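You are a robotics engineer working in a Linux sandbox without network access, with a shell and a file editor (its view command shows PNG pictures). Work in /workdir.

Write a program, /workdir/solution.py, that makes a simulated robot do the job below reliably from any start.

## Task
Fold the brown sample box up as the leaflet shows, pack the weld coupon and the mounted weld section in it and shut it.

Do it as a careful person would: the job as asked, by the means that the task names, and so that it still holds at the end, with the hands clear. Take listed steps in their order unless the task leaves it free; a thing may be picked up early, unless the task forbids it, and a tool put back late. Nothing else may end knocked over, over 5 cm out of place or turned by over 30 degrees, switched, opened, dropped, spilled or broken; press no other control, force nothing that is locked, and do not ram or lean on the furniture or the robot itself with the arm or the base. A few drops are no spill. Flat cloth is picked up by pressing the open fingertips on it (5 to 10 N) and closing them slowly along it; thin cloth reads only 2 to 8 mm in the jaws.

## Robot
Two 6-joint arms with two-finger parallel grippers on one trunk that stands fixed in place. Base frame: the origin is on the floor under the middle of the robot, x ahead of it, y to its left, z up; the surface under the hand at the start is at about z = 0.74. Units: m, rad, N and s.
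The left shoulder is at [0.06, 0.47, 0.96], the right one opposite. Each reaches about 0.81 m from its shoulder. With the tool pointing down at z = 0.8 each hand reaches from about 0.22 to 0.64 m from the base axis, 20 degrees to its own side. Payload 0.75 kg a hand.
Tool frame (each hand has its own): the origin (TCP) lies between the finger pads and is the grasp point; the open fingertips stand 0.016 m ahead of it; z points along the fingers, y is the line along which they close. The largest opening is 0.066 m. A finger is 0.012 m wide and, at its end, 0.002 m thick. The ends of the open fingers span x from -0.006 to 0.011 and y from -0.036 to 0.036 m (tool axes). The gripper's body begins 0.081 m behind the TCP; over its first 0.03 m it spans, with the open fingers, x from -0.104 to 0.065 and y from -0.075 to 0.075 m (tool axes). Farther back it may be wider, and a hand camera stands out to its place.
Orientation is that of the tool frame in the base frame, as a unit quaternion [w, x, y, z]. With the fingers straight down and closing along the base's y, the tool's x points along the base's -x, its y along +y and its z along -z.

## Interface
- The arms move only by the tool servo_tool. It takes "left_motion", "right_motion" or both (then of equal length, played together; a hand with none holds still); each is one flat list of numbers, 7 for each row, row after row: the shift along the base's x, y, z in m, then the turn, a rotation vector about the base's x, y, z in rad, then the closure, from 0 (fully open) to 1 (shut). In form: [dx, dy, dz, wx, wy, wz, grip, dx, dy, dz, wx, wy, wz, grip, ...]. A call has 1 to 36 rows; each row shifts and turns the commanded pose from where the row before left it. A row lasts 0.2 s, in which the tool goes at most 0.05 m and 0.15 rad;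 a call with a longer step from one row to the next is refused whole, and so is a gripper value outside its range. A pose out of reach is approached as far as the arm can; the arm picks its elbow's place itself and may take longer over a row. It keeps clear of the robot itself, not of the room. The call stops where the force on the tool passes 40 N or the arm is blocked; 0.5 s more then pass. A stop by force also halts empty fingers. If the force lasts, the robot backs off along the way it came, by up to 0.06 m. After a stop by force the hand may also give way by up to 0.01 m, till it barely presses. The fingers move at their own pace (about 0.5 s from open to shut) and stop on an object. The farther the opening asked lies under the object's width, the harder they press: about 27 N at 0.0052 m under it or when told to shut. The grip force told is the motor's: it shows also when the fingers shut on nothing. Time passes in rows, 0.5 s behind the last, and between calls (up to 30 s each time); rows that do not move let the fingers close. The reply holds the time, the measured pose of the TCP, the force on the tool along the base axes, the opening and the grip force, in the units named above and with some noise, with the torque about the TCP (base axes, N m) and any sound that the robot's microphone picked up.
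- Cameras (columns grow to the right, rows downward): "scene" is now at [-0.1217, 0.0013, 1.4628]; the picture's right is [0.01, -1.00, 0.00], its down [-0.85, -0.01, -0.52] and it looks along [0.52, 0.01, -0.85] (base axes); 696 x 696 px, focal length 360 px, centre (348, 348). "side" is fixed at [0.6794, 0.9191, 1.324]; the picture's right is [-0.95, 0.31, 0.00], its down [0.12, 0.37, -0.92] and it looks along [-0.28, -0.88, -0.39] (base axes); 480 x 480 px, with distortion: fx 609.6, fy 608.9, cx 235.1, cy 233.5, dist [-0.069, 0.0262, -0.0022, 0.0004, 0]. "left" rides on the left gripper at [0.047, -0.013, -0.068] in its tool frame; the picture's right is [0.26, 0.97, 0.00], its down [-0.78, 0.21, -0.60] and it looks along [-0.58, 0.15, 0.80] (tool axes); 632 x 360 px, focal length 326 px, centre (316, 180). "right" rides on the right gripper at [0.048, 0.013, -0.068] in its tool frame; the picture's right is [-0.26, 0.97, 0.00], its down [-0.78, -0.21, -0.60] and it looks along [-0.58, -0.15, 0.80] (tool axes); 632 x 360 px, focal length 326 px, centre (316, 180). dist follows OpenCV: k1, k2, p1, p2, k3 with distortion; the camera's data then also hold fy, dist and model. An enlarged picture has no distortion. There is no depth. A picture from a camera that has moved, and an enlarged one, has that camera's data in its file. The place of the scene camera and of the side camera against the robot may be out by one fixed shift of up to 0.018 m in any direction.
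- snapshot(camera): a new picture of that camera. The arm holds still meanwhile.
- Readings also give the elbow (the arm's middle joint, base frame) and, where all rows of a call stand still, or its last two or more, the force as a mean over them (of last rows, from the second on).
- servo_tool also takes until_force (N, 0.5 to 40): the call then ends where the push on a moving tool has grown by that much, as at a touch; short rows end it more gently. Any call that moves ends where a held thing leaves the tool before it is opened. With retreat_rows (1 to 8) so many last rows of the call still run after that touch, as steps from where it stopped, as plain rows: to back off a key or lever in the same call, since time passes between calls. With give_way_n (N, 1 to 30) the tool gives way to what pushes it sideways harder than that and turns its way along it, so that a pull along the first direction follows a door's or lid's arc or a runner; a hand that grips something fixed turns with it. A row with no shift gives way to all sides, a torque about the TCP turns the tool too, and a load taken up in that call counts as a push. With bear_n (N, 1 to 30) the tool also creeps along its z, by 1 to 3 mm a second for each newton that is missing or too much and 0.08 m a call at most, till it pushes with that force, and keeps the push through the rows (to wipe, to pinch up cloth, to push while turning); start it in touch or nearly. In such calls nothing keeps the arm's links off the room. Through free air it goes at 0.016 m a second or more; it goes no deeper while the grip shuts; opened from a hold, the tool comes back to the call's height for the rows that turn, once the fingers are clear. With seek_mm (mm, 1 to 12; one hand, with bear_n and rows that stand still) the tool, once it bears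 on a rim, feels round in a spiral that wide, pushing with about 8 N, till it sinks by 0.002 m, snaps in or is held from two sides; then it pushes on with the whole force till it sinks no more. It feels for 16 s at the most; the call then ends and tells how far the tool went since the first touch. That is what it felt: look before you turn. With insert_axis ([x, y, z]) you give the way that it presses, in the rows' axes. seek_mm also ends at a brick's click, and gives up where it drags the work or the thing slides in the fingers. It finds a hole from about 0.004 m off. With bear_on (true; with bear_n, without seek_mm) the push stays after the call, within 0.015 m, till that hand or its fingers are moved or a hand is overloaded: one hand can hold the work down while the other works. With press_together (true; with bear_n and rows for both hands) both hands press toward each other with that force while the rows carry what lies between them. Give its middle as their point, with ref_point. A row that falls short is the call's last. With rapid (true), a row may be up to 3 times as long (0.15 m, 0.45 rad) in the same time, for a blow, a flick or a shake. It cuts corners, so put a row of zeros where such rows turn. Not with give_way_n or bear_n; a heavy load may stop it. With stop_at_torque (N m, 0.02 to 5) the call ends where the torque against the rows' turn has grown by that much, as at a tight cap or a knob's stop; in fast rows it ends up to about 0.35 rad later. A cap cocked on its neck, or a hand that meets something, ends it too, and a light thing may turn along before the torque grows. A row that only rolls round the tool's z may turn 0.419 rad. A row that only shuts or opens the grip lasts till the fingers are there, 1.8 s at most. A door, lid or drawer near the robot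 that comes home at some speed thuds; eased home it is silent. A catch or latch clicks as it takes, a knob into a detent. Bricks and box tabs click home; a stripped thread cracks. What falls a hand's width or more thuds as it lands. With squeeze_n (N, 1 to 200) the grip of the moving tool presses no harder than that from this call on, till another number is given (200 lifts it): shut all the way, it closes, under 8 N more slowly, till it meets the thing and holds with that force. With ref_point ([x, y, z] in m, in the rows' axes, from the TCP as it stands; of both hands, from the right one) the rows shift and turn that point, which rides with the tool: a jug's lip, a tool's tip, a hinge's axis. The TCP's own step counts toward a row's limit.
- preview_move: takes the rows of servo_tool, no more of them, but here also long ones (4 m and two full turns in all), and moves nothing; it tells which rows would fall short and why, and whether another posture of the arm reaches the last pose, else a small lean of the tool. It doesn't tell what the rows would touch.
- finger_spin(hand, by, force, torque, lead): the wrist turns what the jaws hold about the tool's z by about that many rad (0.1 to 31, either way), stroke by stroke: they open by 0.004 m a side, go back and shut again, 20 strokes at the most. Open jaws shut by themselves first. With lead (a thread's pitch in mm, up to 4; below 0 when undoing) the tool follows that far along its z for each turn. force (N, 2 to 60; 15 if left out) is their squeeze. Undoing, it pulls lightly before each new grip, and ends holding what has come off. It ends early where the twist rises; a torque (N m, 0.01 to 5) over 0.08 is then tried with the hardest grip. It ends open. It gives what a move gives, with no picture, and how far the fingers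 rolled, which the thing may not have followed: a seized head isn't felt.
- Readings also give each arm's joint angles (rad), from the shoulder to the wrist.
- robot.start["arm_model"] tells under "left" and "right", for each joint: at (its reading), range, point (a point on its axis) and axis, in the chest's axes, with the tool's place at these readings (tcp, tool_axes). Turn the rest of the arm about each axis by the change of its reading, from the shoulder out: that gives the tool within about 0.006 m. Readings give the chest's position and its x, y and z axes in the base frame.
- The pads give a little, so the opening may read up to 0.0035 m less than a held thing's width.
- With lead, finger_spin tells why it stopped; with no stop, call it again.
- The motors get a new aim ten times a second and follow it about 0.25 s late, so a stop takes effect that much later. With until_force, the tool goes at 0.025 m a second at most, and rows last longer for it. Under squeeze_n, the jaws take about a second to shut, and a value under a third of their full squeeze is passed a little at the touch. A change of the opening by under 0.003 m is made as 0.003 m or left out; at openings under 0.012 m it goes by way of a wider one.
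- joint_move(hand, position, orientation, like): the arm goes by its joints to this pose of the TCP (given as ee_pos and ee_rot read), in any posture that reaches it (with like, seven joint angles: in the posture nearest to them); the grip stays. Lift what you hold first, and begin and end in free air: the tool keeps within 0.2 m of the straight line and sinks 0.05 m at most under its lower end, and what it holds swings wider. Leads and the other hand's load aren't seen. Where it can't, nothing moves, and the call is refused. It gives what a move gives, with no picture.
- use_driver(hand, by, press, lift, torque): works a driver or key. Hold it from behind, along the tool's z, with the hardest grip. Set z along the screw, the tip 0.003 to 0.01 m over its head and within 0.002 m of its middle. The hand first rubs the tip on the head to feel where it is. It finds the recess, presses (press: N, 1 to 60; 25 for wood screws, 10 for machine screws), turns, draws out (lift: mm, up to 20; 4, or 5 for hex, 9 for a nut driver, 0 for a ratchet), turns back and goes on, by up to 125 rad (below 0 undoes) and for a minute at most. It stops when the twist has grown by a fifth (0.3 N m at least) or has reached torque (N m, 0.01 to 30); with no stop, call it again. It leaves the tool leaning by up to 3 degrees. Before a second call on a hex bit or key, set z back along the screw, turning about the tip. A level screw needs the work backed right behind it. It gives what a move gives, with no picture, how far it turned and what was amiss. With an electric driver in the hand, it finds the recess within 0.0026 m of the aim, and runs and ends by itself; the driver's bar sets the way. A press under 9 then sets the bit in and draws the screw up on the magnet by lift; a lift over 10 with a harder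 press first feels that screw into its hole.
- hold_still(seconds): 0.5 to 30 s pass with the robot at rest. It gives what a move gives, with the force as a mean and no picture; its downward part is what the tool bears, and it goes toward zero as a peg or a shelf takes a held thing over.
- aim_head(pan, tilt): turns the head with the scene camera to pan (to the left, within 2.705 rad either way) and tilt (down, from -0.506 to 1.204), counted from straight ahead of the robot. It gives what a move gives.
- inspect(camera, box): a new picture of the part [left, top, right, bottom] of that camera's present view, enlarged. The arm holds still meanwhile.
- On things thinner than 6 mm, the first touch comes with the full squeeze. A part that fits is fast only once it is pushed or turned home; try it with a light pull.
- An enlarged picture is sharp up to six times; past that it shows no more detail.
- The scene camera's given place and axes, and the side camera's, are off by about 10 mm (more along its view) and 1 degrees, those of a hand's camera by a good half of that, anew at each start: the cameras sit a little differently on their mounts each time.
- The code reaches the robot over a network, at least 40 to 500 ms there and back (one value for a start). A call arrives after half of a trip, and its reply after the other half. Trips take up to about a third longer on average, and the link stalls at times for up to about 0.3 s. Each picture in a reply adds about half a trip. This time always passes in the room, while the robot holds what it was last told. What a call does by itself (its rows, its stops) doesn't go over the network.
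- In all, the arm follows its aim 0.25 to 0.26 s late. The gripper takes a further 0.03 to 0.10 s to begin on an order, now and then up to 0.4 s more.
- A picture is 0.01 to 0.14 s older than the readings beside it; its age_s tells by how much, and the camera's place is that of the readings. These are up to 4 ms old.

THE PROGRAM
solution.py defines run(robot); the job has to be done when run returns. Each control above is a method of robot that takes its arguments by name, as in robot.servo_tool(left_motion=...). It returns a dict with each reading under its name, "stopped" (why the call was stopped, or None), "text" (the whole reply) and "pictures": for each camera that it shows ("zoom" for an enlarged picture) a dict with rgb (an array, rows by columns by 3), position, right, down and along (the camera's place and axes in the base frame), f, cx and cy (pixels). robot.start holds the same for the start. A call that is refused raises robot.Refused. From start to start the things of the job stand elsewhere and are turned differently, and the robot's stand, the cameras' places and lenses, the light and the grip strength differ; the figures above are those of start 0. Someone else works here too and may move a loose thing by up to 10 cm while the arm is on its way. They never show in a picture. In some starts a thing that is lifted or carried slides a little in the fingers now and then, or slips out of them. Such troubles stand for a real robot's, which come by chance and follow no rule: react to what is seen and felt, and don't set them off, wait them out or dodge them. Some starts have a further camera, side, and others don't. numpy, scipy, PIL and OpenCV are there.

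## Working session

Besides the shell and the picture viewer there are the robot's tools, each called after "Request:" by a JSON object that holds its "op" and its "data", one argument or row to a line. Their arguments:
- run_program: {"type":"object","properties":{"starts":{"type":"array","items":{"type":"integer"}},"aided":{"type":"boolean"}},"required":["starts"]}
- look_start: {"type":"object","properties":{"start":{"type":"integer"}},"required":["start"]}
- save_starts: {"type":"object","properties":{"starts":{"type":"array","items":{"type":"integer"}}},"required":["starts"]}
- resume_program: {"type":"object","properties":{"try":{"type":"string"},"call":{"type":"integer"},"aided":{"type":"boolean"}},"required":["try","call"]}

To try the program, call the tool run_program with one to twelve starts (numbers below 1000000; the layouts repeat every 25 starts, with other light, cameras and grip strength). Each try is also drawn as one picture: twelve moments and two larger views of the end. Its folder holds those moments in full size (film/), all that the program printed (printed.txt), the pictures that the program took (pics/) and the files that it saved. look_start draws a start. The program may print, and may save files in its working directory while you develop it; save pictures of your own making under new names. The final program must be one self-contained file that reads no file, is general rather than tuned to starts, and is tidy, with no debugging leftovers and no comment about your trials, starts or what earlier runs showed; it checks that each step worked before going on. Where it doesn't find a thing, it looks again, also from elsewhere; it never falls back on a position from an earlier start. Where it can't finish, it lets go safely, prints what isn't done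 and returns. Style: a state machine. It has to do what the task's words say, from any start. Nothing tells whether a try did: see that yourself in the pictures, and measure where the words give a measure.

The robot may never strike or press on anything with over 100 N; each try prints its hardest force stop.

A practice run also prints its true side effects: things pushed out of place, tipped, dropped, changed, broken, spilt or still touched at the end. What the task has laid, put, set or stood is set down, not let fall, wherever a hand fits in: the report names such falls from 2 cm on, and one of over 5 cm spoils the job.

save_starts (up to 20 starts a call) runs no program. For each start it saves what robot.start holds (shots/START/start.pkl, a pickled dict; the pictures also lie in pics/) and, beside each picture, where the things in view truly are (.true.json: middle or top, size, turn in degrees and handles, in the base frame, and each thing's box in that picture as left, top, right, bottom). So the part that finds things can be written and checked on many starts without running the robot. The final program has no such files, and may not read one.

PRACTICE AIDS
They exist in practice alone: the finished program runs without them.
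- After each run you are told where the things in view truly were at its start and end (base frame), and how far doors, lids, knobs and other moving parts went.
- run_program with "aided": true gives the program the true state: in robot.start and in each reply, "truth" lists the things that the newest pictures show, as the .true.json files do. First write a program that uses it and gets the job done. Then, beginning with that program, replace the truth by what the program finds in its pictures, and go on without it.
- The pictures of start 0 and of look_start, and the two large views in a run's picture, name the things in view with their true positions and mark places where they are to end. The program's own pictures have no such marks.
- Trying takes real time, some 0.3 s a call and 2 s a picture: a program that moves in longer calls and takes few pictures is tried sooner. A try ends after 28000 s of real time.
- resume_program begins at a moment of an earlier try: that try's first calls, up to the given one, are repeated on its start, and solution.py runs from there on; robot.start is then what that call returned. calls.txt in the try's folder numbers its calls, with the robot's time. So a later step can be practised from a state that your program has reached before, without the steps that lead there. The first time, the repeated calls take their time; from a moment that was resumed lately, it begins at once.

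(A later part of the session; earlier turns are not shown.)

```bash
cd /workdir/dev; sed -n 1,380p d_ops.py
```

```text
# ---------------------------------------------------------------- the moves that the jobs are made of

VERTICAL = np.diag([0.0, 0.0, 1.0])
CREASE, UPRIGHT = 1.4, 92


class Hands(Body):
    def __init__(self, robot):
        super().__init__(robot)
        self.room, self.card = Room(), np.zeros((1, 3))

    def work_at(self, place, box, room):
        for arm in self.arms.values():
            arm.work = place
        self.room, self.card = room, place.world(box.cloud())

    def clearance(self, hand, steps, grip):
        gap, points, obstacle = np.inf, hand_points(grip), np.vstack([self.card, *(thing.points for thing in self.room.things)])
        for q in steps:
            p, R = forward(hand, q)[:2]
            gap = min(gap, self.room.gap(points @ R.T + p), self.room.gap(forearm(hand, q)) - 0.04,
                      hand_gap(grip, (obstacle - p) @ R), (points @ R[2]).min() + p[2] - TABLE)
        return gap

    def travel(self, goals):
        """Takes the arms to these joint angles and grips, arching the shoulder as far as is needed to pass over things."""
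        ways = {}
        for hand, (goal, grip) in goals.items():
            arm = self.arms[hand]
            start = inverse(hand, *arm.goal)
            routes = []
            for arch in (0, 0.15, 0.3, 0.45):
                up = np.array([0, -arch, 0, 0, 0, 0])
                route = [start + (goal - start) * share + up for share in (0.1, 0.9) if arch] + [goal]
                routes.append((min(0.04, self.clearance(hand, joint_steps([start, *route])[1:-1:2], grip)) - 0.01 * arch, route))
                if routes[-1][0] > 0.03:
                    break
            ways[hand] = arm.joint_way(max(routes, key=lambda r: r[0])[1], grip)
        self.move(ways)

    def ferry(self, hand, stroke):
        """Carries a held item to above where this stroke begins: round tall things, and as low over the rest as may be."""
        arm, work = self.arms[hand], self.arms[hand].work
        way = [dict(to=arm.aim, R=work.R.T @ arm.goal[1]),
               *arm.joint_way([inverse(hand, work.world(stroke.tcps[0] + UP * 0.04), work.R @ stroke.R)], arm.grip)]
        places, shares = np.array([[*w["to"][:2], TABLE + 0.026] for w in way]), np.linspace(0, 1, len(way))[:, None]
        inward = unit(-work.world(places) * [1, 1, 0]) @ work.R * np.minimum(1, 4 * np.minimum(shares, 1 - shares))
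        low = [thing for thing in self.room.things if thing.corners[:, 2].max() < TABLE + 0.05]
        tall = self.room.without(*low)

        def crowded(bulge):
            gaps = [min(tall.gap(work.world(at + (hand_points(0.4) - arm.point) @ w["R"].T)), tall.gap(work.world(at[None])) - 0.045)
                    for at, w in zip(places + bulge * inward, way)]
            return np.sum(np.maximum(0, 0.025 - np.array(gaps)) ** 2)

        places += min((0, 0.02, 0.04, 0.07, 0.1, 0.14, -0.04), key=crowded) * inward
        obstacle = work.local(np.vstack([self.card, *(thing.points for thing in low)]))
        for at, w in zip(places, way):
            at[2] = obstacle[np.linalg.norm(obstacle[:, :2] - at[:2], axis=1) < 0.06, 2].max(initial=TABLE + 0.006) + 0.02
            while at[2] < TABLE + 0.2 and hand_gap(0.4, (obstacle - at) @ w["R"] + arm.point) < 0.008:
                at[2] += 0.01
        self.move({hand: [dict(w, to=np.r_[places[k, :2], places[max(0, k - 1):k + 2, 2].max()], step=0.025)
                          for k, w in enumerate(way)]}, holding=True)

    def home(self, *hands):
        hands = hands or HANDS
        self.travel({hand: (HOME[hand], self.arms[hand].grip) for hand in hands})
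        astray = [hand for hand in hands if np.linalg.norm(self.arms[hand].error) > 0.004]
        if astray:
            self.move({hand: self.arms[hand].joint_way([HOME[hand] - 0.06, HOME[hand]], self.arms[hand].grip) + [{}]
                       for hand in astray})
            for hand in astray:
                self.arms[hand].register()

    def hover(self, strokes):
        goals = {}
        for hand, k in strokes.items():
            arm = self.arms[hand]
            arm.point = k.point
            goals[hand] = inverse(hand, arm.work.world(k.tcps[0] + UP * HOVER), arm.work.R @ k.R), k.grip
        self.travel(goals)

    def let_go(self, *hands, by=UP * 0.02):
        for hand in hands:
            self.arms[hand].anchor()
            self.arms[hand].bias = np.zeros(6)
        self.move({hand: [dict(push=np.zeros(3), rows=2, heading=unit(by)), dict(to=self.arms[hand].aim + by, step=0.01)]
                   for hand in hands})

    def leave(self, *hands):
        aims = {hand: self.arms[hand].aim for hand in hands}
        self.move({hand: [dict(to=aim + UP * max(0, TABLE + HOVER + 0.02 - aim[2]))] for hand, aim in aims.items()})
        self.home(*hands)

    def free(self):
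        """Opens both hands, wherever they are, and takes them home."""
        for arm in self.arms.values():
            arm.restart()
        self.move({hand: [dict(grip=min(arm.grip, 0.5), rows=3)] for hand, arm in self.arms.items()})
        self.leave(*HANDS)

    def touch(self, spots):
        """Lowers the fingertips till they rest on what lies at these places."""
        self.move({hand: [dict(to=at + UP * 0.03), dict(to=at + UP * 0.008, step=0.011)] for hand, at in spots.items()})
        self.settle(*spots, within=0.0015, tries=1)
        sinking = dict(spots)
        for depth in np.arange(-0.002, 0.018, 0.003):
            before = {hand: self.arms[hand].tip[2] for hand in sinking}
            self.move({hand: [dict(to=at - UP * depth, step=0.004, heading=-UP)] for hand, at in sinking.items()})
            sinking = {hand: at for hand, at in sinking.items()
                       if depth < 0 or self.arms[hand].error[2] < 0.002 or before[hand] - self.arms[hand].tip[2] > 0.001}
            if not sinking:
                break
        for hand in spots:
            self.arms[hand].anchor(VERTICAL)

    def press(self, hand, at, force):
        self.touch({hand: at})
        self.move({hand: [dict(push=-min(force, 18) * UP, rows=3, heading=-UP)]})
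        if force > 18:
            self.move({hand: [dict(push=-np.clip(force + 19 - self.arms[hand].force[2], 12, force) * UP, rows=2)]})

    def pinch(self, hand, at):
        self.move({hand: [dict(to=at, step=0.03)]})
        self.settle(hand, within=0.002, tries=1)
        self.move({hand: [dict(grip=1.0, rows=3)]})

    def meet_edge(self, hand, way, force):
        """Slides a fingertip lightly along the table till it pushes on an edge with this force."""
        arm, hold = self.arms[hand], self.arms[other(hand)].push
        start = arm.tip
        self.move({hand: [dict(push=-UP, heading=UP, rows=2)]})
        for share in (0.15, 0.3, 0.5, 0.75, 1, 1, 1, 1):
            gone = (arm.tip - start) @ way
            self.move({hand: [dict(to=start + way * (gone + 0.0015), heading=way, rows=2, push=force * share * way - UP)],
                       other(hand): [dict(push=hold - 0.5 * force * share * way, rows=2)]})
            if (arm.tip - start) @ way > 0.02:
                break
            if share == 1 and (arm.tip - start) @ way - gone < 0.0007:
                return
        raise Trouble("the fingertip found no edge")

    def sweep(self, hand, waypoint, angles, hold, back):
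        """Carries a fingertip round a crease, holds it there so that the crease sets, and goes back."""
        arm = self.arms[hand]
        for a, b in zip(angles, angles[1:]):
            self.move({hand: [waypoint(x, 1) for x in ((a + b) / 2, b)]})
            arm.correct(0.7)
        self.settle(hand, tries=6)
        self.wait(hold)
        arm.bias = arm.bias * 0.5
        self.move({hand: [waypoint(x, 0.8 - k / 5) for k, x in enumerate(np.linspace(angles[-1], back, 6)[1:])]})


# ---------------------------------------------------------------- the jobs

PRESSING = any_roll(tool_directions((0, 15, 30, 42), 30))
FROM_THE_FRONT = [R for R in any_roll(tool_directions((50, 56), 15)) if R[1, 2] > 0.7]


def pressing(routes, boxes, touched=("floor", "lid", "back wall"), orientations=PRESSING):
    """Choices that bring the shut fingertips along one of these routes, each a list of places and a cost."""
    return Choices((Stroke(R, 0, 1.0, path + lift, cost + 1.5 * (1 + R[2, 2]))
                    for R in orientations for lift in [UP * overhang(R, 0, 1.0)] for path, cost in routes), boxes, touched)


def lifting_orientations(out):
    """Orientations in which one finger's inner face looks at an edge, leaning back from it a little."""
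    for lean in (12, 20, 30):
        c, s = np.cos(rad(lean)), np.sin(rad(lean))
        face, down = UP * s - out * c, -UP * c - out * s
        for skew in (0, 14, -14, 28, -28):
            for side in (-1, 1):
                yield frame(rot(face * rad(skew)) @ down, -side * face), side, ((lean - 14) / 18) ** 2 + (skew / 28) ** 2


def ramp_orientations(axis, inward, least):
    """Orientations in which one open finger's inner face is a ramp under an edge that runs along this axis."""
    for z in tool_directions((22, 28, 35, 42, 50)):
        face = unit(np.cross(z, axis))
        face = face * np.sign(face[2])
        lean = deg(np.arcsin(face[2]))
        if z @ inward > 0 and least <= lean <= 62:
            for side in (-1, 1):
                yield frame(z, -side * face), side, lean, max(0, (least + 20 - lean) / 16) ** 2 + 0.8 * (z @ axis) ** 2


class Slide(Job):
    """Moves the box over the table, along a way that is known to be clear."""

    name, STEPS = "move the box", 40

    def standing(self, room, place):
        return 0

    def leg(self, room, way):
        """The plan for as much of the way as can be done in one go."""
        for count in range(min(len(way), self.STEPS + 1), 1, -1):
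            self.way = way[:count]
            plan = self.plan(room, *(way[k] for k in np.unique(np.linspace(0, count - 1, max(4, count // 2)).astype(int))),
                             limit=4.5 if count > 4 else WORST)
            if plan.hand:
                return plan
        return Plan()


class Drag(Slide):
    """Slides the box under the fingertips of both hands. These slip round on the card, so they turn farther than the box is to."""

    FORCE, SLIP, STEPS = 5.0, 1.3, 6

    def __init__(self, box):
        spots = {"floor": [(0, -40), (0, 40)], "inner wall": [(-60, -158), (60, -158)], "front wall": [(0, -106)], "back wall": [(0, 106)],
                 "lid": [(0, 200)], "right side": [(115, -55), (115, 40)], "left side": [(-115, -55), (-115, 40)]}
        lying = [name for name in spots if box.frame(name)[0][2, 2] > 0.998]
        choices = pressing([(np.array([spot(*xy)]), 0) for name in lying for xy in spots[name]], [box], (*lying, "wall top"),
                           any_roll(tool_directions((0, 20, 38), 45), 45))
        super().__init__(box, choices, choices)
        self.together += crowding(np.linalg.norm(choices.paths - choices.paths[:, 0], axis=-1) - 0.12, 0.2)

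    def perform(self, hands, hand, worker, holder):
        strokes, start = {hand: worker, other(hand): holder}, self.way[0]
        hands.touch({h: k.path[0] for h, k in strokes.items()})
        hands.move({h: [dict(rows=5)] for h in HANDS}, bear_n=self.FORCE)
        steps = [start.of(place) for place in self.way]
        pivot = np.mean([k.path[0] for k in strokes.values()], 0)
        ways = {h: [] for h in HANDS}
        for h in HANDS:
            tips = [step.world(pivot) + turn(2, self.SLIP * wrap(step.yaw)) @ (hands.arms[h].aim - pivot) for step in steps]
            ways[h] = [dict(to=to, R=step.R @ strokes[h].R, rows=4, push=4 * (to - last) / (np.linalg.norm(to - last) + 0.003))
                       for step, to, last in zip(steps[1:], tips[1:], tips)] + [dict(rows=3)]
        hands.move(ways, bear_n=self.FORCE)
        for arm in hands.arms.values():
            arm.restart()
        hands.let_go(*HANDS, by=UP * 0.03)


class Carry(Slide):
    """Pinches a standing wall and slides the box by it. The jaws never lean outward, since that would open the wall's crease."""

    GRIP = 0.4

    def __init__(self, box, walls):
        strokes, pinched = [], box if box.rolled else box.folded({name: max(box.angles[name], UPRIGHT + 1) for name in walls})
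        for name in walls:
            normal = pinched.frame(name)[0][:, 2]
            for along in (-0.04, 0, 0.04):
                at = pinched.point(name, PANELS[name].at(0.028, along, 0.0034 * (name == "front wall")))
                for skew in (0, 15, -15, 30, -30):
                    z = rot(normal * rad(skew)) @ -(pinched.frame(name)[0] @ PANELS[name].out)
                    strokes += [Stroke(frame(z, side * normal), 0, self.GRIP, [at], (skew / 30) ** 2) for side in (-1, 1)]
        super().__init__(box, Choices(strokes, [box], (*walls, "wall top", "inner wall")))

    def perform(self, hands, hand, worker, holder):
        hands.pinch(hand, worker.path[0])
        steps = [self.way[0].of(place) for place in self.way]
        hands.move({hand: [dict(to=step.world(worker.path[0]) + UP * 0.002, R=step.R @ worker.R, step=0.02) for step in steps]}, holding=True)
        hands.settle(hand, within=0.003, tries=1)
        hands.move({hand: [dict(grip=self.GRIP, rows=2)]})


def sliding(box, room, way):
    """The job that takes the box farthest along this way, and its plan."""
    walls = [name for name in ("left side", "right side") if 60 < box.angles[name] < 112] + ["front wall"] * box.rolled
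    if walls:
        job = Carry(box, walls)
        plan = job.leg(room, way)
        if plan.hand:
            return job, plan
    job = Drag(box)
    return job, job.leg(room, way)


class RaiseLid(Job):
    """Lifts the flap's edge by friction, so that the lid's crease sets a little folded and the box can rock on it."""

    name, TOP, FORCE = "lid", 58, 8.0

    def __init__(self, box):
        flap = PANELS["flap"]
        self.out, self.radius = flap.out, flap.length + PANELS["lid"].length
        self.angles = np.linspace(max(0, box.angles["lid"]), self.TOP, 15)
        boxes = [box.folded({"lid": a}) for a in self.angles[::7]]
        edges = {along: np.array([b.point("flap", flap.at(flap.length, along)) for b in boxes]) for along in (-0.04, 0, 0.04)}
        workers = (Stroke(R, side, 0.0, edge + UP * (overhang(R, side, 0) - CARD / 2), cost + (along / 0.08) ** 2)
                   for R, side, cost in lifting_orientations(self.out) for along, edge in edges.items())
        routes = [(np.array([spot(x, 103)]), abs(x) / 80) for x in (-45, 0, 45)]
        super().__init__(box.folded({"lid": 20}), Choices(workers, boxes, ("flap",)), pressing(routes, boxes[-1:]))

    def perform(self, hands, hand, worker, holder):
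        arm, out = hands.arms[hand], self.out
        hands.press(other(hand), holder.path[0], 20)
        spokes = np.outer(np.cos(rad(self.angles)), out) + np.outer(np.sin(rad(self.angles)), UP)
        height, start = spokes[0][2] * self.radius, worker.path[0] + out * 0.008
        if height < 0.012:
            hands.touch({hand: start - UP * height})
        else:
            hands.move({hand: [dict(to=start - UP * 0.01, step=0.02)]})
        hands.meet_edge(hand, -spokes[0], self.FORCE)
        hinge = arm.tip - spokes[0] * self.radius
        hands.move({hand: [dict(to=hinge + r * self.radius, push=-self.FORCE * r) for r in spokes[1:]]})
        hands.wait(3)
        hands.move({hand: [dict(push=np.zeros(3), rows=3, heading=out)], other(hand): [dict(push=-20 * UP, rows=3)]})
        hands.let_go(hand, by=out * 0.05 + UP * 0.02)
        hands.let_go(other(hand))


class FoldOver(Job):
    """Rocks the box on its raised lid to get a finger under a flat panel, then folds that panel up and over."""

    def __init__(self, box, name, top, hold=8):
        self.name, self.top, self.hold = name, top, hold
        panel = self.panel = PANELS[name]
        self.on_lid, lid = panel.parent == "lid", box.angles["lid"] + box.angles["back wall"]
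        whole_front = name == "front wall"
        length = 0.0997 if whole_front else panel.length
        self.radius, self.down = length - 0.013, box.rocked(lid) if self.on_lid else box
        tilt = deg(np.arcsin(0.026 / abs(panel.at(length, panel.rim)[1] - PANELS["lid"].hinge[1])))
        rocked = box.rocked(np.clip(lid - tilt if self.on_lid else tilt + FLEX, 0, lid))
        angles = np.linspace(0, top, 5)[1:]
        boxes = [rocked, rocked] + [self.down.folded({name: a}) for a in angles]
        workers = []
        for along in panel.rim + np.array([0, -0.18, 0.18]) * panel.width:
            under = np.array([self.down.point(panel.parent, panel.at(d, along, -CARD / 2)) for d in (length + 0.012, self.radius)])
            arc = [self.place(a, along) for a in angles]
            for R, side, lean, cost in ramp_orientations(panel.axis, -panel.out, 18 if whole_front else 28):
                workers.append(Stroke(R, side, 0.0, [*(under + UP * overhang(R, side, 0)), *arc],
                                      cost + ((along - panel.rim) / 0.06) ** 2, lean=lean, along=along))
        touched = (name, "inner wall", *(n for n, p in PANELS.items() if p.parent == name))
        routes = []
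        for a in (0.015, -0.03):
            for b in (-0.035, 0, 0.035):
                at = PANELS[panel.parent].corners.mean(0) + UP * CARD / 2 + panel.out * a + panel.axis * b
                first = at if self.on_lid else flat(0, 205)
                routes.append((np.array([box.point("lid", first), rocked.point("lid", first), self.down.point(panel.parent, at)]),
                               ((a - 0.015) / 0.07) ** 2 + (b / 0.07) ** 2))
        super().__init__(box.creased(name, top), Choices(workers, boxes, touched), pressing(routes, [box, rocked, boxes[-1]]),
                         (([0, 1, -2], slice(None)), (slice(0, -2), [2])))

    def place(self, angle, along):
        return self.down.folded({self.name: angle}).point(self.name, self.panel.at(self.radius, along, -0.0024))

    def perform(self, hands, hand, worker, holder):
        helper, out = other(hand), self.panel.out
        hands.move({helper: [dict(to=holder.path[0] + UP * 0.012), dict(to=holder.path[1], step=0.008)]})
        hands.settle(helper, tries=1)
        hands.touch({hand: worker.path[0]})
        level = UP * (hands.arms[hand].tip[2] - worker.path[0][2])
        outside, under = worker.path[:2] + level
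        hands.move({hand: [dict(to=outside + UP * 0.002, heading=UP), dict(to=under + UP * 0.002, step=0.008)]})
        hands.settle(hand, within=0.0015, tries=1)
        hands.move({hand: [dict(to=under, push=-6 * UP, rows=2)]})
        if not self.on_lid:
            hands.move({helper: [dict(to=holder.path[0], step=0.008), dict(to=holder.path[0] + UP * 0.035),
                                 dict(to=holder.path[2] + UP * 0.07)]})
        hands.press(helper, holder.path[2], 26)

        def waypoint(angle, load):
            normal = rad(max(angle, 85 - worker.lean))
            force = load * CREASE * self.panel.width / self.radius
            return dict(to=self.place(angle, worker.along) + level, push=force * (UP * np.cos(normal) - out * np.sin(normal)), rows=2)

        hands.sweep(hand, waypoint, np.linspace(0, self.top, 8), self.hold, self.top * 0.45)
        hands.let_go(hand, by=out * 0.02)
        hands.let_go(helper, by=holder.path[0] - holder.path[2] + UP * 0.01 if self.on_lid else UP * 0.02)


class FoldEar(Job):
    """Pinches the ear of a standing side and turns it round its crease, into the box."""

    GRIP = 0.5

    def __init__(self, box, name, top):
        self.name, panel = name, PANELS[name]
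        inward, along = -PANELS[panel.parent].out, -panel.out
        self.angles = np.linspace(box.angles[name], top, 9)
        boxes = [box] + [box.folded({panel.parent: 89 if box.rolled else UPRIGHT, name: a}) for a in self.angles]
        middle = panel.at(0.039) + inward * 0.0005
```

```bash
cd /workdir/dev; sed -n 381,720p d_ops.py
```

```text
        path = [b.point(name, middle) for b in boxes]
        frames = np.array([b.frame(name)[0] for b in boxes])
        workers = [Stroke(frames @ frame(inward + panel.out * np.tan(rad(skew)), side * UP), 0, [self.GRIP] + [1.0] * len(self.angles),
                          path, (skew / 20) ** 2) for skew in (0, 10, -10, 20, -20) for side in (-1, 1)]
        routes = [(np.array([inward * x + along * y + spot(0, 0)]), (x / 0.12) ** 2 + (y / 0.15) ** 2)
                  for x in (0, 0.045) for y in (-0.02, 0.02, 0.06)]
        super().__init__(box.creased(name, top).folded({panel.parent: 90}),
                         Choices(workers, boxes, (name, panel.parent)), pressing(routes, boxes[-1:]))

    def perform(self, hands, hand, worker, holder):
        hands.press(other(hand), holder.path[0], 14)
        hands.pinch(hand, worker.path[0])
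        way = [dict(to=to, R=R) for to, R in zip(worker.path[1:], worker.turns[1:])]
        hands.move({hand: way})
        hands.wait(4)
        back = [w for w, angle in zip(way, self.angles) if angle > 0.5 * self.angles[-1]]
        hands.move({hand: back[::-1] + [dict(grip=self.GRIP, rows=2)]})
        hands.let_go(*HANDS)


class RollFront(Job):
    """Pushes the front wall upright, rolls the inner wall over the ears and pinches it home."""

    name, GRIP = "inner wall", 0.15
    # The leading fingertip's y and z and the opening, in mm; the push inward and downward, in N.
    ROLL = ((-78, 66, 56, 6, 1), (-68, 62, 56, 7, 4), (-57, 58, 56, 6, 6), (-51, 45, 56, 3, 7), (-46, 40, 36, 6, 9), (-48, 28, 33, 4, 9))

    def __init__(self, box):
        panel, now = PANELS["inner wall"], box.angles["wall top"] + box.angles["inner wall"]
        rising = [box.folded({"front wall": a}) for a in np.linspace(min(box.angles["front wall"] + 25, 80), 90, 3)]
        pushed = panel.at(np.interp(now, (5, 30), (0.024, 0.006)), 0, -CARD / 2)
        arc = np.array([b.point("inner wall", pushed) for b in rising])
        edge = box.point("inner wall", panel.at(panel.length))
        start = np.array([0, box.cloud()[:, 1].min() - 0.022, min(edge[2] - 0.02, arc[0, 2])])
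        path = np.array([start, *arc, *(spot(0, y, z) for y, z, *_ in self.ROLL[2:4])])
        workers = [Stroke(frame(turn(1, rad(skew)) @ -UP, np.array([0.0, side, 0.0])), side, self.GRIP, path + [x, 0, 0],
                          (skew / 25) ** 2 + (x / 0.04) ** 2) for x in (-0.02, 0, 0.02) for skew in (0, 14, -14, 28, -28) for side in (-1, 1)]
        routes = [(np.array([spot(x, y)]), (x / 80) ** 2 + ((y - 50) / 80) ** 2) for x in (-30, 0, 30) for y in (50, 100)]
        boxes = [box, *rising, *(rising[-1].folded({"wall top": top, "inner wall": 14}) for top in (65, 92))]
        front = ("front wall", "wall top", "inner wall", "right front ear", "left front ear")
        super().__init__(box.folded(dict.fromkeys((*front, "right side", "left side"), 90)),
                         Choices(workers, boxes, front), pressing(routes, boxes[-2:-1]))

    def perform(self, hands, hand, worker, holder):
        arm, helper, x = hands.arms[hand], other(hand), worker.path[0][0] / MM
        hands.press(helper, holder.path[0], 22)
        hands.sounds = ""
        hands.move({hand: [dict(to=worker.path[0], step=0.025)]})
        hands.settle(hand, within=0.002, tries=1)
        hands.move({hand: [dict(to=to, push=np.array([0, 3.0, 0]), rows=2) for to in worker.path[1:4]]})
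        for y, z, gap, inward, down in self.ROLL[:3] + self.ROLL:
            grip = 1 - gap * MM / OPENING
            to = spot(x, y, z) + worker.R @ (arm.point - fingertip(worker.side, grip))
            hands.move({hand: [dict(to=to, grip=grip, push=np.array([0.0, inward, -down]), rows=3)]})
            arm.correct(0.5)
        if arm.error[2] > 0.012:
            raise Trouble("the inner wall does not go down behind the ears")
        arm.point, arm.bias, low = TIP, np.zeros(6), spot(x, -78, 6)
        hands.move({hand: [dict(to=low + [0, 0.007, 0], grip=0.55, push=-9 * UP, rows=6)], helper: [dict(push=-16 * UP, rows=2)]})
        if arm.error[2] > 0:
            hands.move({hand: [dict(push=-18 * UP, rows=3)]})
        hands.move({hand: [dict(push=np.zeros(3), heading=UP, rows=2), dict(to=low, grip=1.0, rows=5)]})
        for back in (-6, -9, -11, -11):
            for lean in (13, back):
                hands.move({hand: [dict(R=turn(0, rad(lean)) @ frame(worker.R[:, 2] * [1, 0, 1], worker.R[:, 1] * [0, 1, 0]), rows=4)]})
            if "click" in hands.sounds:
                break
        hands.move({hand: [dict(grip=0.7, rows=6), dict(grip=0.1, rows=3)]})
        hands.let_go(*HANDS)

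    def give_up(self, hands, plan):
        hands.move({plan.hand: [dict(grip=0.0, rows=3)]})
        hands.let_go(plan.hand, by=UP * 0.07)
        hands.let_go(other(plan.hand))


class SeatTabs(Job):
    """Leans the fingers on the rolled wall's top, which sends its tabs into their slots."""

    name, optional = "tabs", True

    def __init__(self, box):
        strokes = (Stroke(R, 0, 1.0, [spot(x, -58, 46)], (x / 60) ** 2 + 4 * (0.83 - R[1, 2])) for x in (-30, 0, 30) for R in FROM_THE_FRONT)
        super().__init__(box, Choices(strokes, [box], ("front wall", "wall top", "inner wall")))

    def perform(self, hands, hand, worker, holder):
        hands.press(hand, worker.path[0], 22)
        hands.let_go(hand, by=np.array([0, -0.008, 0.016]))


class Crimp(Job):
    """Pushes a panel that already stands farther over, so that it springs back less."""

    def __init__(self, box, name, top, hold=8):
        self.name, self.hold, panel = name, hold, PANELS[name]
        self.panel, self.radius = panel, panel.length - 0.013
        self.down = box.rocked(box.angles["lid"] + box.angles["back wall"]) if panel.parent == "lid" else box
        self.angles = np.linspace(box.angles[name], top, 5)
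        boxes = [self.down.folded({name: a}) for a in (self.angles[0], *self.angles)]
        workers = []
        for along in panel.rim + np.array([0, -0.18, 0.18]) * panel.width:
            arc, cost = [self.place(a, along) for a in self.angles], ((along - panel.rim) / 0.06) ** 2
            workers += [Stroke(R, 0, 1.0, [arc[0] + panel.out * 0.022, *arc], cost + 3 * (0.6 + R[:, 2] @ panel.out) ** 2, along=along)
                        for R in PRESSING if R[:, 2] @ panel.out < -0.2]
        routes = [(np.array([b.point(panel.parent, at) for b in (box, self.down)]), ((a - 0.015) / 0.07) ** 2 + (k / 0.07) ** 2)
                  for a in (0.015, -0.03) for k in (-0.035, 0, 0.035)
                  for at in [PANELS[panel.parent].corners.mean(0) + UP * CARD / 2 + panel.out * a + panel.axis * k]]
        touched = (name, *(n for n, p in PANELS.items() if p.parent == name))
        super().__init__(box.creased(name, top), Choices(workers, boxes, touched), pressing(routes, [box, boxes[-1]]))

    def place(self, angle, along):
        return self.down.folded({self.name: angle}).point(self.name, self.panel.at(self.radius, along, -0.004))

    def perform(self, hands, hand, worker, holder):
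        helper, out = other(hand), self.panel.out
        hands.move({helper: [dict(to=holder.path[0] + UP * 0.012)]})
        hands.press(helper, holder.path[1], 26)
        hands.move({hand: [dict(to=worker.path[0], step=0.03)]})
        hands.settle(hand, within=0.002, tries=1)

        def waypoint(angle, load):
            force = load * CREASE * self.panel.width / self.radius * min(1, (angle - self.angles[0]) / 40)
            return dict(to=self.place(angle, worker.along), push=force * (UP * np.cos(rad(angle)) - out * np.sin(rad(angle))), rows=2)

        hands.sweep(hand, waypoint, self.angles, self.hold, self.angles[-1] * 0.55)
        hands.let_go(hand, by=out * 0.02)
        hands.let_go(helper, by=holder.path[0] - holder.path[1] + UP * 0.015)


class CreaseBack(Job):
    """Pins the back wall to the table and tips the tray up by one side, which folds the back wall's crease."""

    name, GRIP, TOP = "back wall", 0.4, 55

    def __init__(self, box):
        angles = np.r_[0, np.linspace(0, self.TOP, 6), 0.4 * self.TOP]
        boxes = [box] + [box.tipped(a) for a in angles[1:]]
        self.turns = turn(0, -rad(angles))
        workers = []
        for name, y, first, swing in product(("left side", "right side"), (-0.04, -0.02), (40, 30, 20), (self.TOP, 40)):
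            side, R = PANELS[name], box.frame(name)[0]
            path = [b.point(name, side.at(0.026) + [0, y, 0]) for b in boxes]
            leans = turn(0, rad(first - angles * swing / self.TOP))
            workers += [Stroke(leans @ frame(-R @ side.out, k * R[:, 2]), 0, [self.GRIP] + [1.0] * 6 + [self.GRIP], path,
                               (y + 0.04) * 8 + (self.TOP - swing) / 30) for k in (-1, 1)]
        routes = [(np.array([spot(x, 116)]), (x / 40) ** 2) for x in (-15, 0, 15)]
        super().__init__(box.folded({"back wall": 21}), Choices(workers, boxes, ("left side", "right side")),
                         pressing(routes, [boxes[-2]]), ((slice(0, -2), [0]),))

    def perform(self, hands, hand, worker, holder):
        hands.press(other(hand), holder.path[0], 20)
        hands.pinch(hand, worker.path[0])
        way = [dict(to=to, R=R, step=0.015, push=2.5 * T[:, 2]) for to, R, T in zip(worker.path, worker.turns, self.turns)]
        hands.move({hand: way[2:-1]}, holding=True)
        hands.wait(8)
        hands.move({hand: [*way[-3:3:-1], dict(way[-1], push=np.zeros(3))]}, holding=True)
        hands.let_go(other(hand), by=UP * 0.035)
        hands.move({hand: [dict(way[1], push=np.zeros(3)), dict(grip=self.GRIP, rows=2)],
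                    other(hand): [dict(to=holder.path[0] + [0, -0.01, 0.08], rows=5)]})
        hands.let_go(hand)


class Shut(Job):
    """One open hand strokes the lid over and ends astride its crease; the other holds the front wall, then tucks the flap in."""

    STAGES = ((43, 40, 0.11), (43, 42, 0.046), (59, 43, 0.046), (74, 44, 0.046), (87, 46, 0.046), (90, 54, 0.046), (90, 70, 0.046))
    name, ASTRIDE = "shut", (71, 81, 88)

    def __init__(self, box):
        now, lid, flap = (box.angles["back wall"], box.angles["lid"]), PANELS["lid"], PANELS["flap"]
        stages = [stage for stage in self.STAGES if sum(stage[:2]) > sum(now) + 8]
        boxes = [box, box] + [box.folded({"back wall": back, "lid": angle}) for back, angle, _ in stages]
        boxes += [box.folded({"back wall": 90, "lid": angle, "flap": box.angles["flap"] if angle < 75 else 92}) for angle in self.ASTRIDE]
        workers = []
        for R, along in product(any_roll(tool_directions((22, 30, 38)), 15), (-0.025, 0, 0.025)):
            side = np.sign(R[2, 1]) or 1
            behind = -side * OPENING * R[:, 1]
            if behind[1] > 0.046 and 0.028 < -behind[2] < 0.043 and R[1, 2] < -0.25:
                radii = [stage[2] for stage in stages] + [(behind[1] - 0.001) / np.sin(rad(angle)) for angle in self.ASTRIDE]
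                edge = box.point("lid", lid.at(lid.length, along)) - UP * 0.03
                path = [edge + [0, 0.04, 0], edge + [0, 0.005, 0]]
                path += [b.point("lid", lid.at(r, along, -0.003)) for b, r in zip(boxes[2:], radii)]
                workers.append(Stroke(R, side, 0.0, path, (along / 0.05) ** 2 + (behind[0] / 0.03) ** 2))
        ajar, half, shut = boxes[-3:]
        self.folds = np.linspace(box.angles["flap"], 108, 5)
        tuckers = []
        for x in (-0.03, 0, 0.03):
            arc = [ajar.folded({"flap": angle}).point("flap", flap.at(0.026, x, -0.003)) for angle in self.folds]
            path = [spot(x / MM, -58, 46), spot(x / MM, -135, 66), arc[0] + [0, -0.012, 0.022], *arc, spot(x / MM, arc[-1][1] / MM, 56),
                    spot(x / MM, -95, 62), half.point("lid", lid.at(0.14, x, -0.025)), shut.point("lid", lid.at(0.138, x, -0.002))]
            tuckers += [Stroke(R, 0, 1.0, path, (x / 0.06) ** 2 + 4 * (0.83 - R[1, 2])) for R in FROM_THE_FRONT]
        super().__init__(box.folded({"back wall": 88, "lid": 93, "flap": 86}), Choices(workers, boxes, ("lid", "flap", "back wall"), True),
                         Choices(tuckers, [boxes[-5], boxes[-4], *[ajar] * 6, half, half, half, shut],
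                                 ("front wall", "wall top", "inner wall", "flap", "lid")), ((slice(-6, -2), slice(0, -2)),))

    def perform(self, hands, hand, worker, holder):
        helper, forward = other(hand), np.array([0.0, -1.0, 0.0])
        hands.press(helper, holder.path[0], 20)
        hands.move({hand: [dict(to=worker.path[0], step=0.03)]})
        hands.settle(hand, within=0.003, tries=1)
        for to in worker.path[1:-4]:
            hands.move({hand: [dict(to=to, step=0.015)]})
        hands.let_go(helper, by=0.008 * forward + UP * 0.016)
        hands.move({helper: [dict(to=holder.path[1], step=0.02)]})
        hands.move({hand: [dict(to=to, step=0.005, push=-3.5 * UP) for to in worker.path[-4:-2]]})
        hands.move({helper: [dict(to=holder.path[2] + 0.03 * forward, step=0.02), dict(to=holder.path[2], step=0.015)]})
        hands.settle(*HANDS, within=0.0015, tries=1)
        for to, load in zip(holder.path[3:8], (0, 1, 3, 5, 6)):
            hands.move({helper: [dict(to=to, rows=3, push=-load * forward)], hand: [dict(push=0.7 * load * forward - 3.5 * UP, rows=3)]})
        hands.move({helper: [dict(to=holder.path[8], rows=5)], hand: [dict(to=worker.path[-2], push=4 * forward - 8 * UP, rows=5)]})
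        hands.move({helper: [dict(to=holder.path[9], push=np.zeros(3), rows=3)], hand: [dict(push=-8 * UP, rows=3)]})
        hands.move({helper: [dict(to=holder.path[10] + 0.03 * forward, step=0.02), dict(to=holder.path[10], step=0.02)]})
        hands.move({helper: [dict(to=holder.path[11], step=0.008), dict(push=-15 * UP, rows=3)]})
        hands.wait(8)
        hands.let_go(hand, by=UP * 0.03 - 0.01 * forward)
        hands.let_go(helper)
        hands.wait(3)


class Transfer(Job):
    """Picks an item up from the table and sets it down at one of these targets: places in the box's frame, each with a cost."""

    def __init__(self, box, item, loose, targets, base):
        self.name, self.item, self.loose, self.base, self.picking = item.name, item, loose, base, {}
        self.grip, self.targets = 0.2 if item.round else 0.36, [place for place, _ in targets]
        turns = product(range(0, 360, 30), [0]) if item.round else product((0, 180), (0, 15, -15, 30, -30))
        self.grasps = [(turn(2, rad(yaw)) @ turn(1, rad(tilt)) @ frame(-UP, np.array([0.0, 1.0, 0.0])), turn(2, rad(skew)),
                        (tilt / 30) ** 2 + (skew / 20) ** 2) for yaw, skew in turns for tilt in (0, 15, -15, 30, -30, 40, -40)]
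        super().__init__(box, Choices((Stroke(place.R @ R, 0, self.grip, [place.p + UP * (base + 0.006 + overhang(R, 0, 0))], cost)
                                       for R, *_ in self.grasps for place, cost in targets), [box], ("floor",)))

    def picks(self, place):
        """The ways to take hold of the item with the box standing here."""
        source, beside = place.of(self.item.place), [place.local(item.solid.points) for item in self.loose if item is not self.item]
        return Choices((Stroke(source.R @ skew @ R, 0, 0.0, [source.p + UP * (TABLE + 0.006 + overhang(R, 0, 0))], cost)
                        for R, skew, cost in self.grasps), [Box(self.outcome.angles, [*self.outcome.load, *beside])], ("floor",))

    def flight(self, place):
        """For each target, the cost of having to lift the item over the raised lid."""
        lines = np.linspace(place.local(self.item.place.p), [target.p for target in self.targets], 12)[..., :2]
        near = cdist(lines.reshape(-1, 2), self.sweep[self.sweep[:, 2] > TABLE + 0.06, :2]) < 0.055
        return 1.6 * near.any(1).reshape(12, -1).any(0)

    def plan(self, room, place, limit=WORST):
        best, picks, puts = Plan(), None, self.workers
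        standing = self.standing(room, place) if self.base > TABLE else 0
        for hand in HANDS if standing < limit else ():
            if hand not in self.picking:
                self.picking[hand] = self.picks(place).costs(hand, [place], room.without(*(item.solid for item in self.loose)))[0]
            putting = puts.costs(hand, [place], self.room(room), limit - standing - self.picking[hand].min())[0]
            total = self.picking[hand][:, None] + putting.reshape(-1, len(self.targets)) + standing
            if total.min() < limit:
                total += self.flight(place)
            while total.min() < limit:
                picks = picks or self.picks(place)
                i, k = np.unravel_index(total.argmin(), total.shape)
                j = i * len(self.targets) + k
                if not picks.checked[i]:
                    total[i] += picks.check_box(i)
                elif not puts.checked[j]:
                    total[i, k] += puts.check_box(j)
                else:
                    limit = total[i, k]
                    best = Plan(limit, hand, picks.strokes[i])
                    best.worker.put, best.target = puts.strokes[j], self.targets[k]
            picks = None
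        return best

    def room(self, room):
        return room.without(self.item.solid)

    def moved(self, place, plan):
        return [Item(self.name, place.then(plan.target), self.base)]

    def holds(self, arm):
        return arm.grip > 0.9 and arm.width > 0.012

    def perform(self, hands, hand, worker, holder):
        hands.move({hand: [dict(to=worker.path[0] + UP * 0.03), dict(to=worker.path[0] + UP * 0.004, step=0.012)]})
        hands.settle(hand, within=0.002, tries=2)
        hands.move({hand: [dict(to=worker.path[0], step=0.004), dict(grip=1.0, rows=5)]})
        if not self.holds(hands.arms[hand]):
            raise Trouble(f"the {self.name} is not in the jaws")
        self.set_down(hands, hand, worker.put)

    def set_down(self, hands, hand, stroke):
        hands.ferry(hand, stroke)
        hands.settle(hand, within=0.002, tries=1)
        hands.touch({hand: stroke.path[0]})
        if not self.holds(hands.arms[hand]):
            raise Trouble(f"the {self.name} slipped out of the jaws")
        hands.move({hand: [dict(grip=stroke.grip, rows=3)]})
        hands.let_go(hand)

    def give_up(self, hands, plan):
        if self.holds(hands.arms[plan.hand]):
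            self.set_down(hands, plan.hand, plan.worker)
        else:
            hands.let_go(plan.hand)


def packing(box, item, loose):
    """Sets an item on one half of the box's floor, clear of where the flap and the wings come down and of what lies there already."""
    targets = []
    for yaw, x, y in product(rad(np.arange(0, 360, 30)), (-1, 1), (-1, 1)):
        half = Item(item.name, Place(0, 0, yaw)).corners.max(0) + 0.004 * item.round
        place = Place(x * (0.068 - half[0]), 0.006 + y * (0.05 - half[1]), yaw)
        gap = min((Item(item.name, place).solid.distance(points).min() for points in box.load), default=1)
        targets.append((gap, place, 0.3 * (y < 0)))
    least = min(0.008, max(gap for gap, *_ in targets))
    return Transfer(box, item, loose, [target for gap, *target in targets if gap >= least], TABLE + CARD)


class Nudge(Job):
    """Presses on an item that lies too near a wall, at this place in the box's frame, and slides it toward the floor's middle."""

    optional = True

    def __init__(self, box, name, place):
        self.name, self.item, corners = f"nudge the {name}", name, Item(name, place).corners - STOWAGE_MIDDLE
        inward = np.maximum(0, -corners.min(0) - STOWAGE + 0.014) - np.maximum(0, corners.max(0) - STOWAGE + 0.014)
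        top, self.target = place.p + UP * (TABLE + CARD + SIZES[name][2]), Place(*(place.p + inward)[:2], place.yaw)
        routes = [(np.array([spot(x, y)]), 0) for x in (-45, 0, 45) for y in (-30, 10, 50)]
        routes += [(np.array([[*points.mean(0)[:2], points[:, 2].max() + 0.006]]), 1) for points in box.load]
        super().__init__(box, pressing([(np.array([top, top + inward * [1, 1, 0]]), 0)], [box, box]),
                         pressing([route for route in routes if np.linalg.norm(route[0] - top) > 0.08], [box]))

    def moved(self, place, plan):
        return [Item(self.item, place.then(self.target), TABLE + CARD)]

    def perform(self, hands, hand, worker, holder):
        hands.press(other(hand), holder.path[0], 18)
        hands.press(hand, worker.path[0], 12)
        way = worker.path[1] - worker.path[0]
        hands.move({hand: [dict(to=hands.arms[hand].aim + way, step=0.004, push=6 * unit(way) - 12 * UP)]})
        hands.let_go(*HANDS)
```

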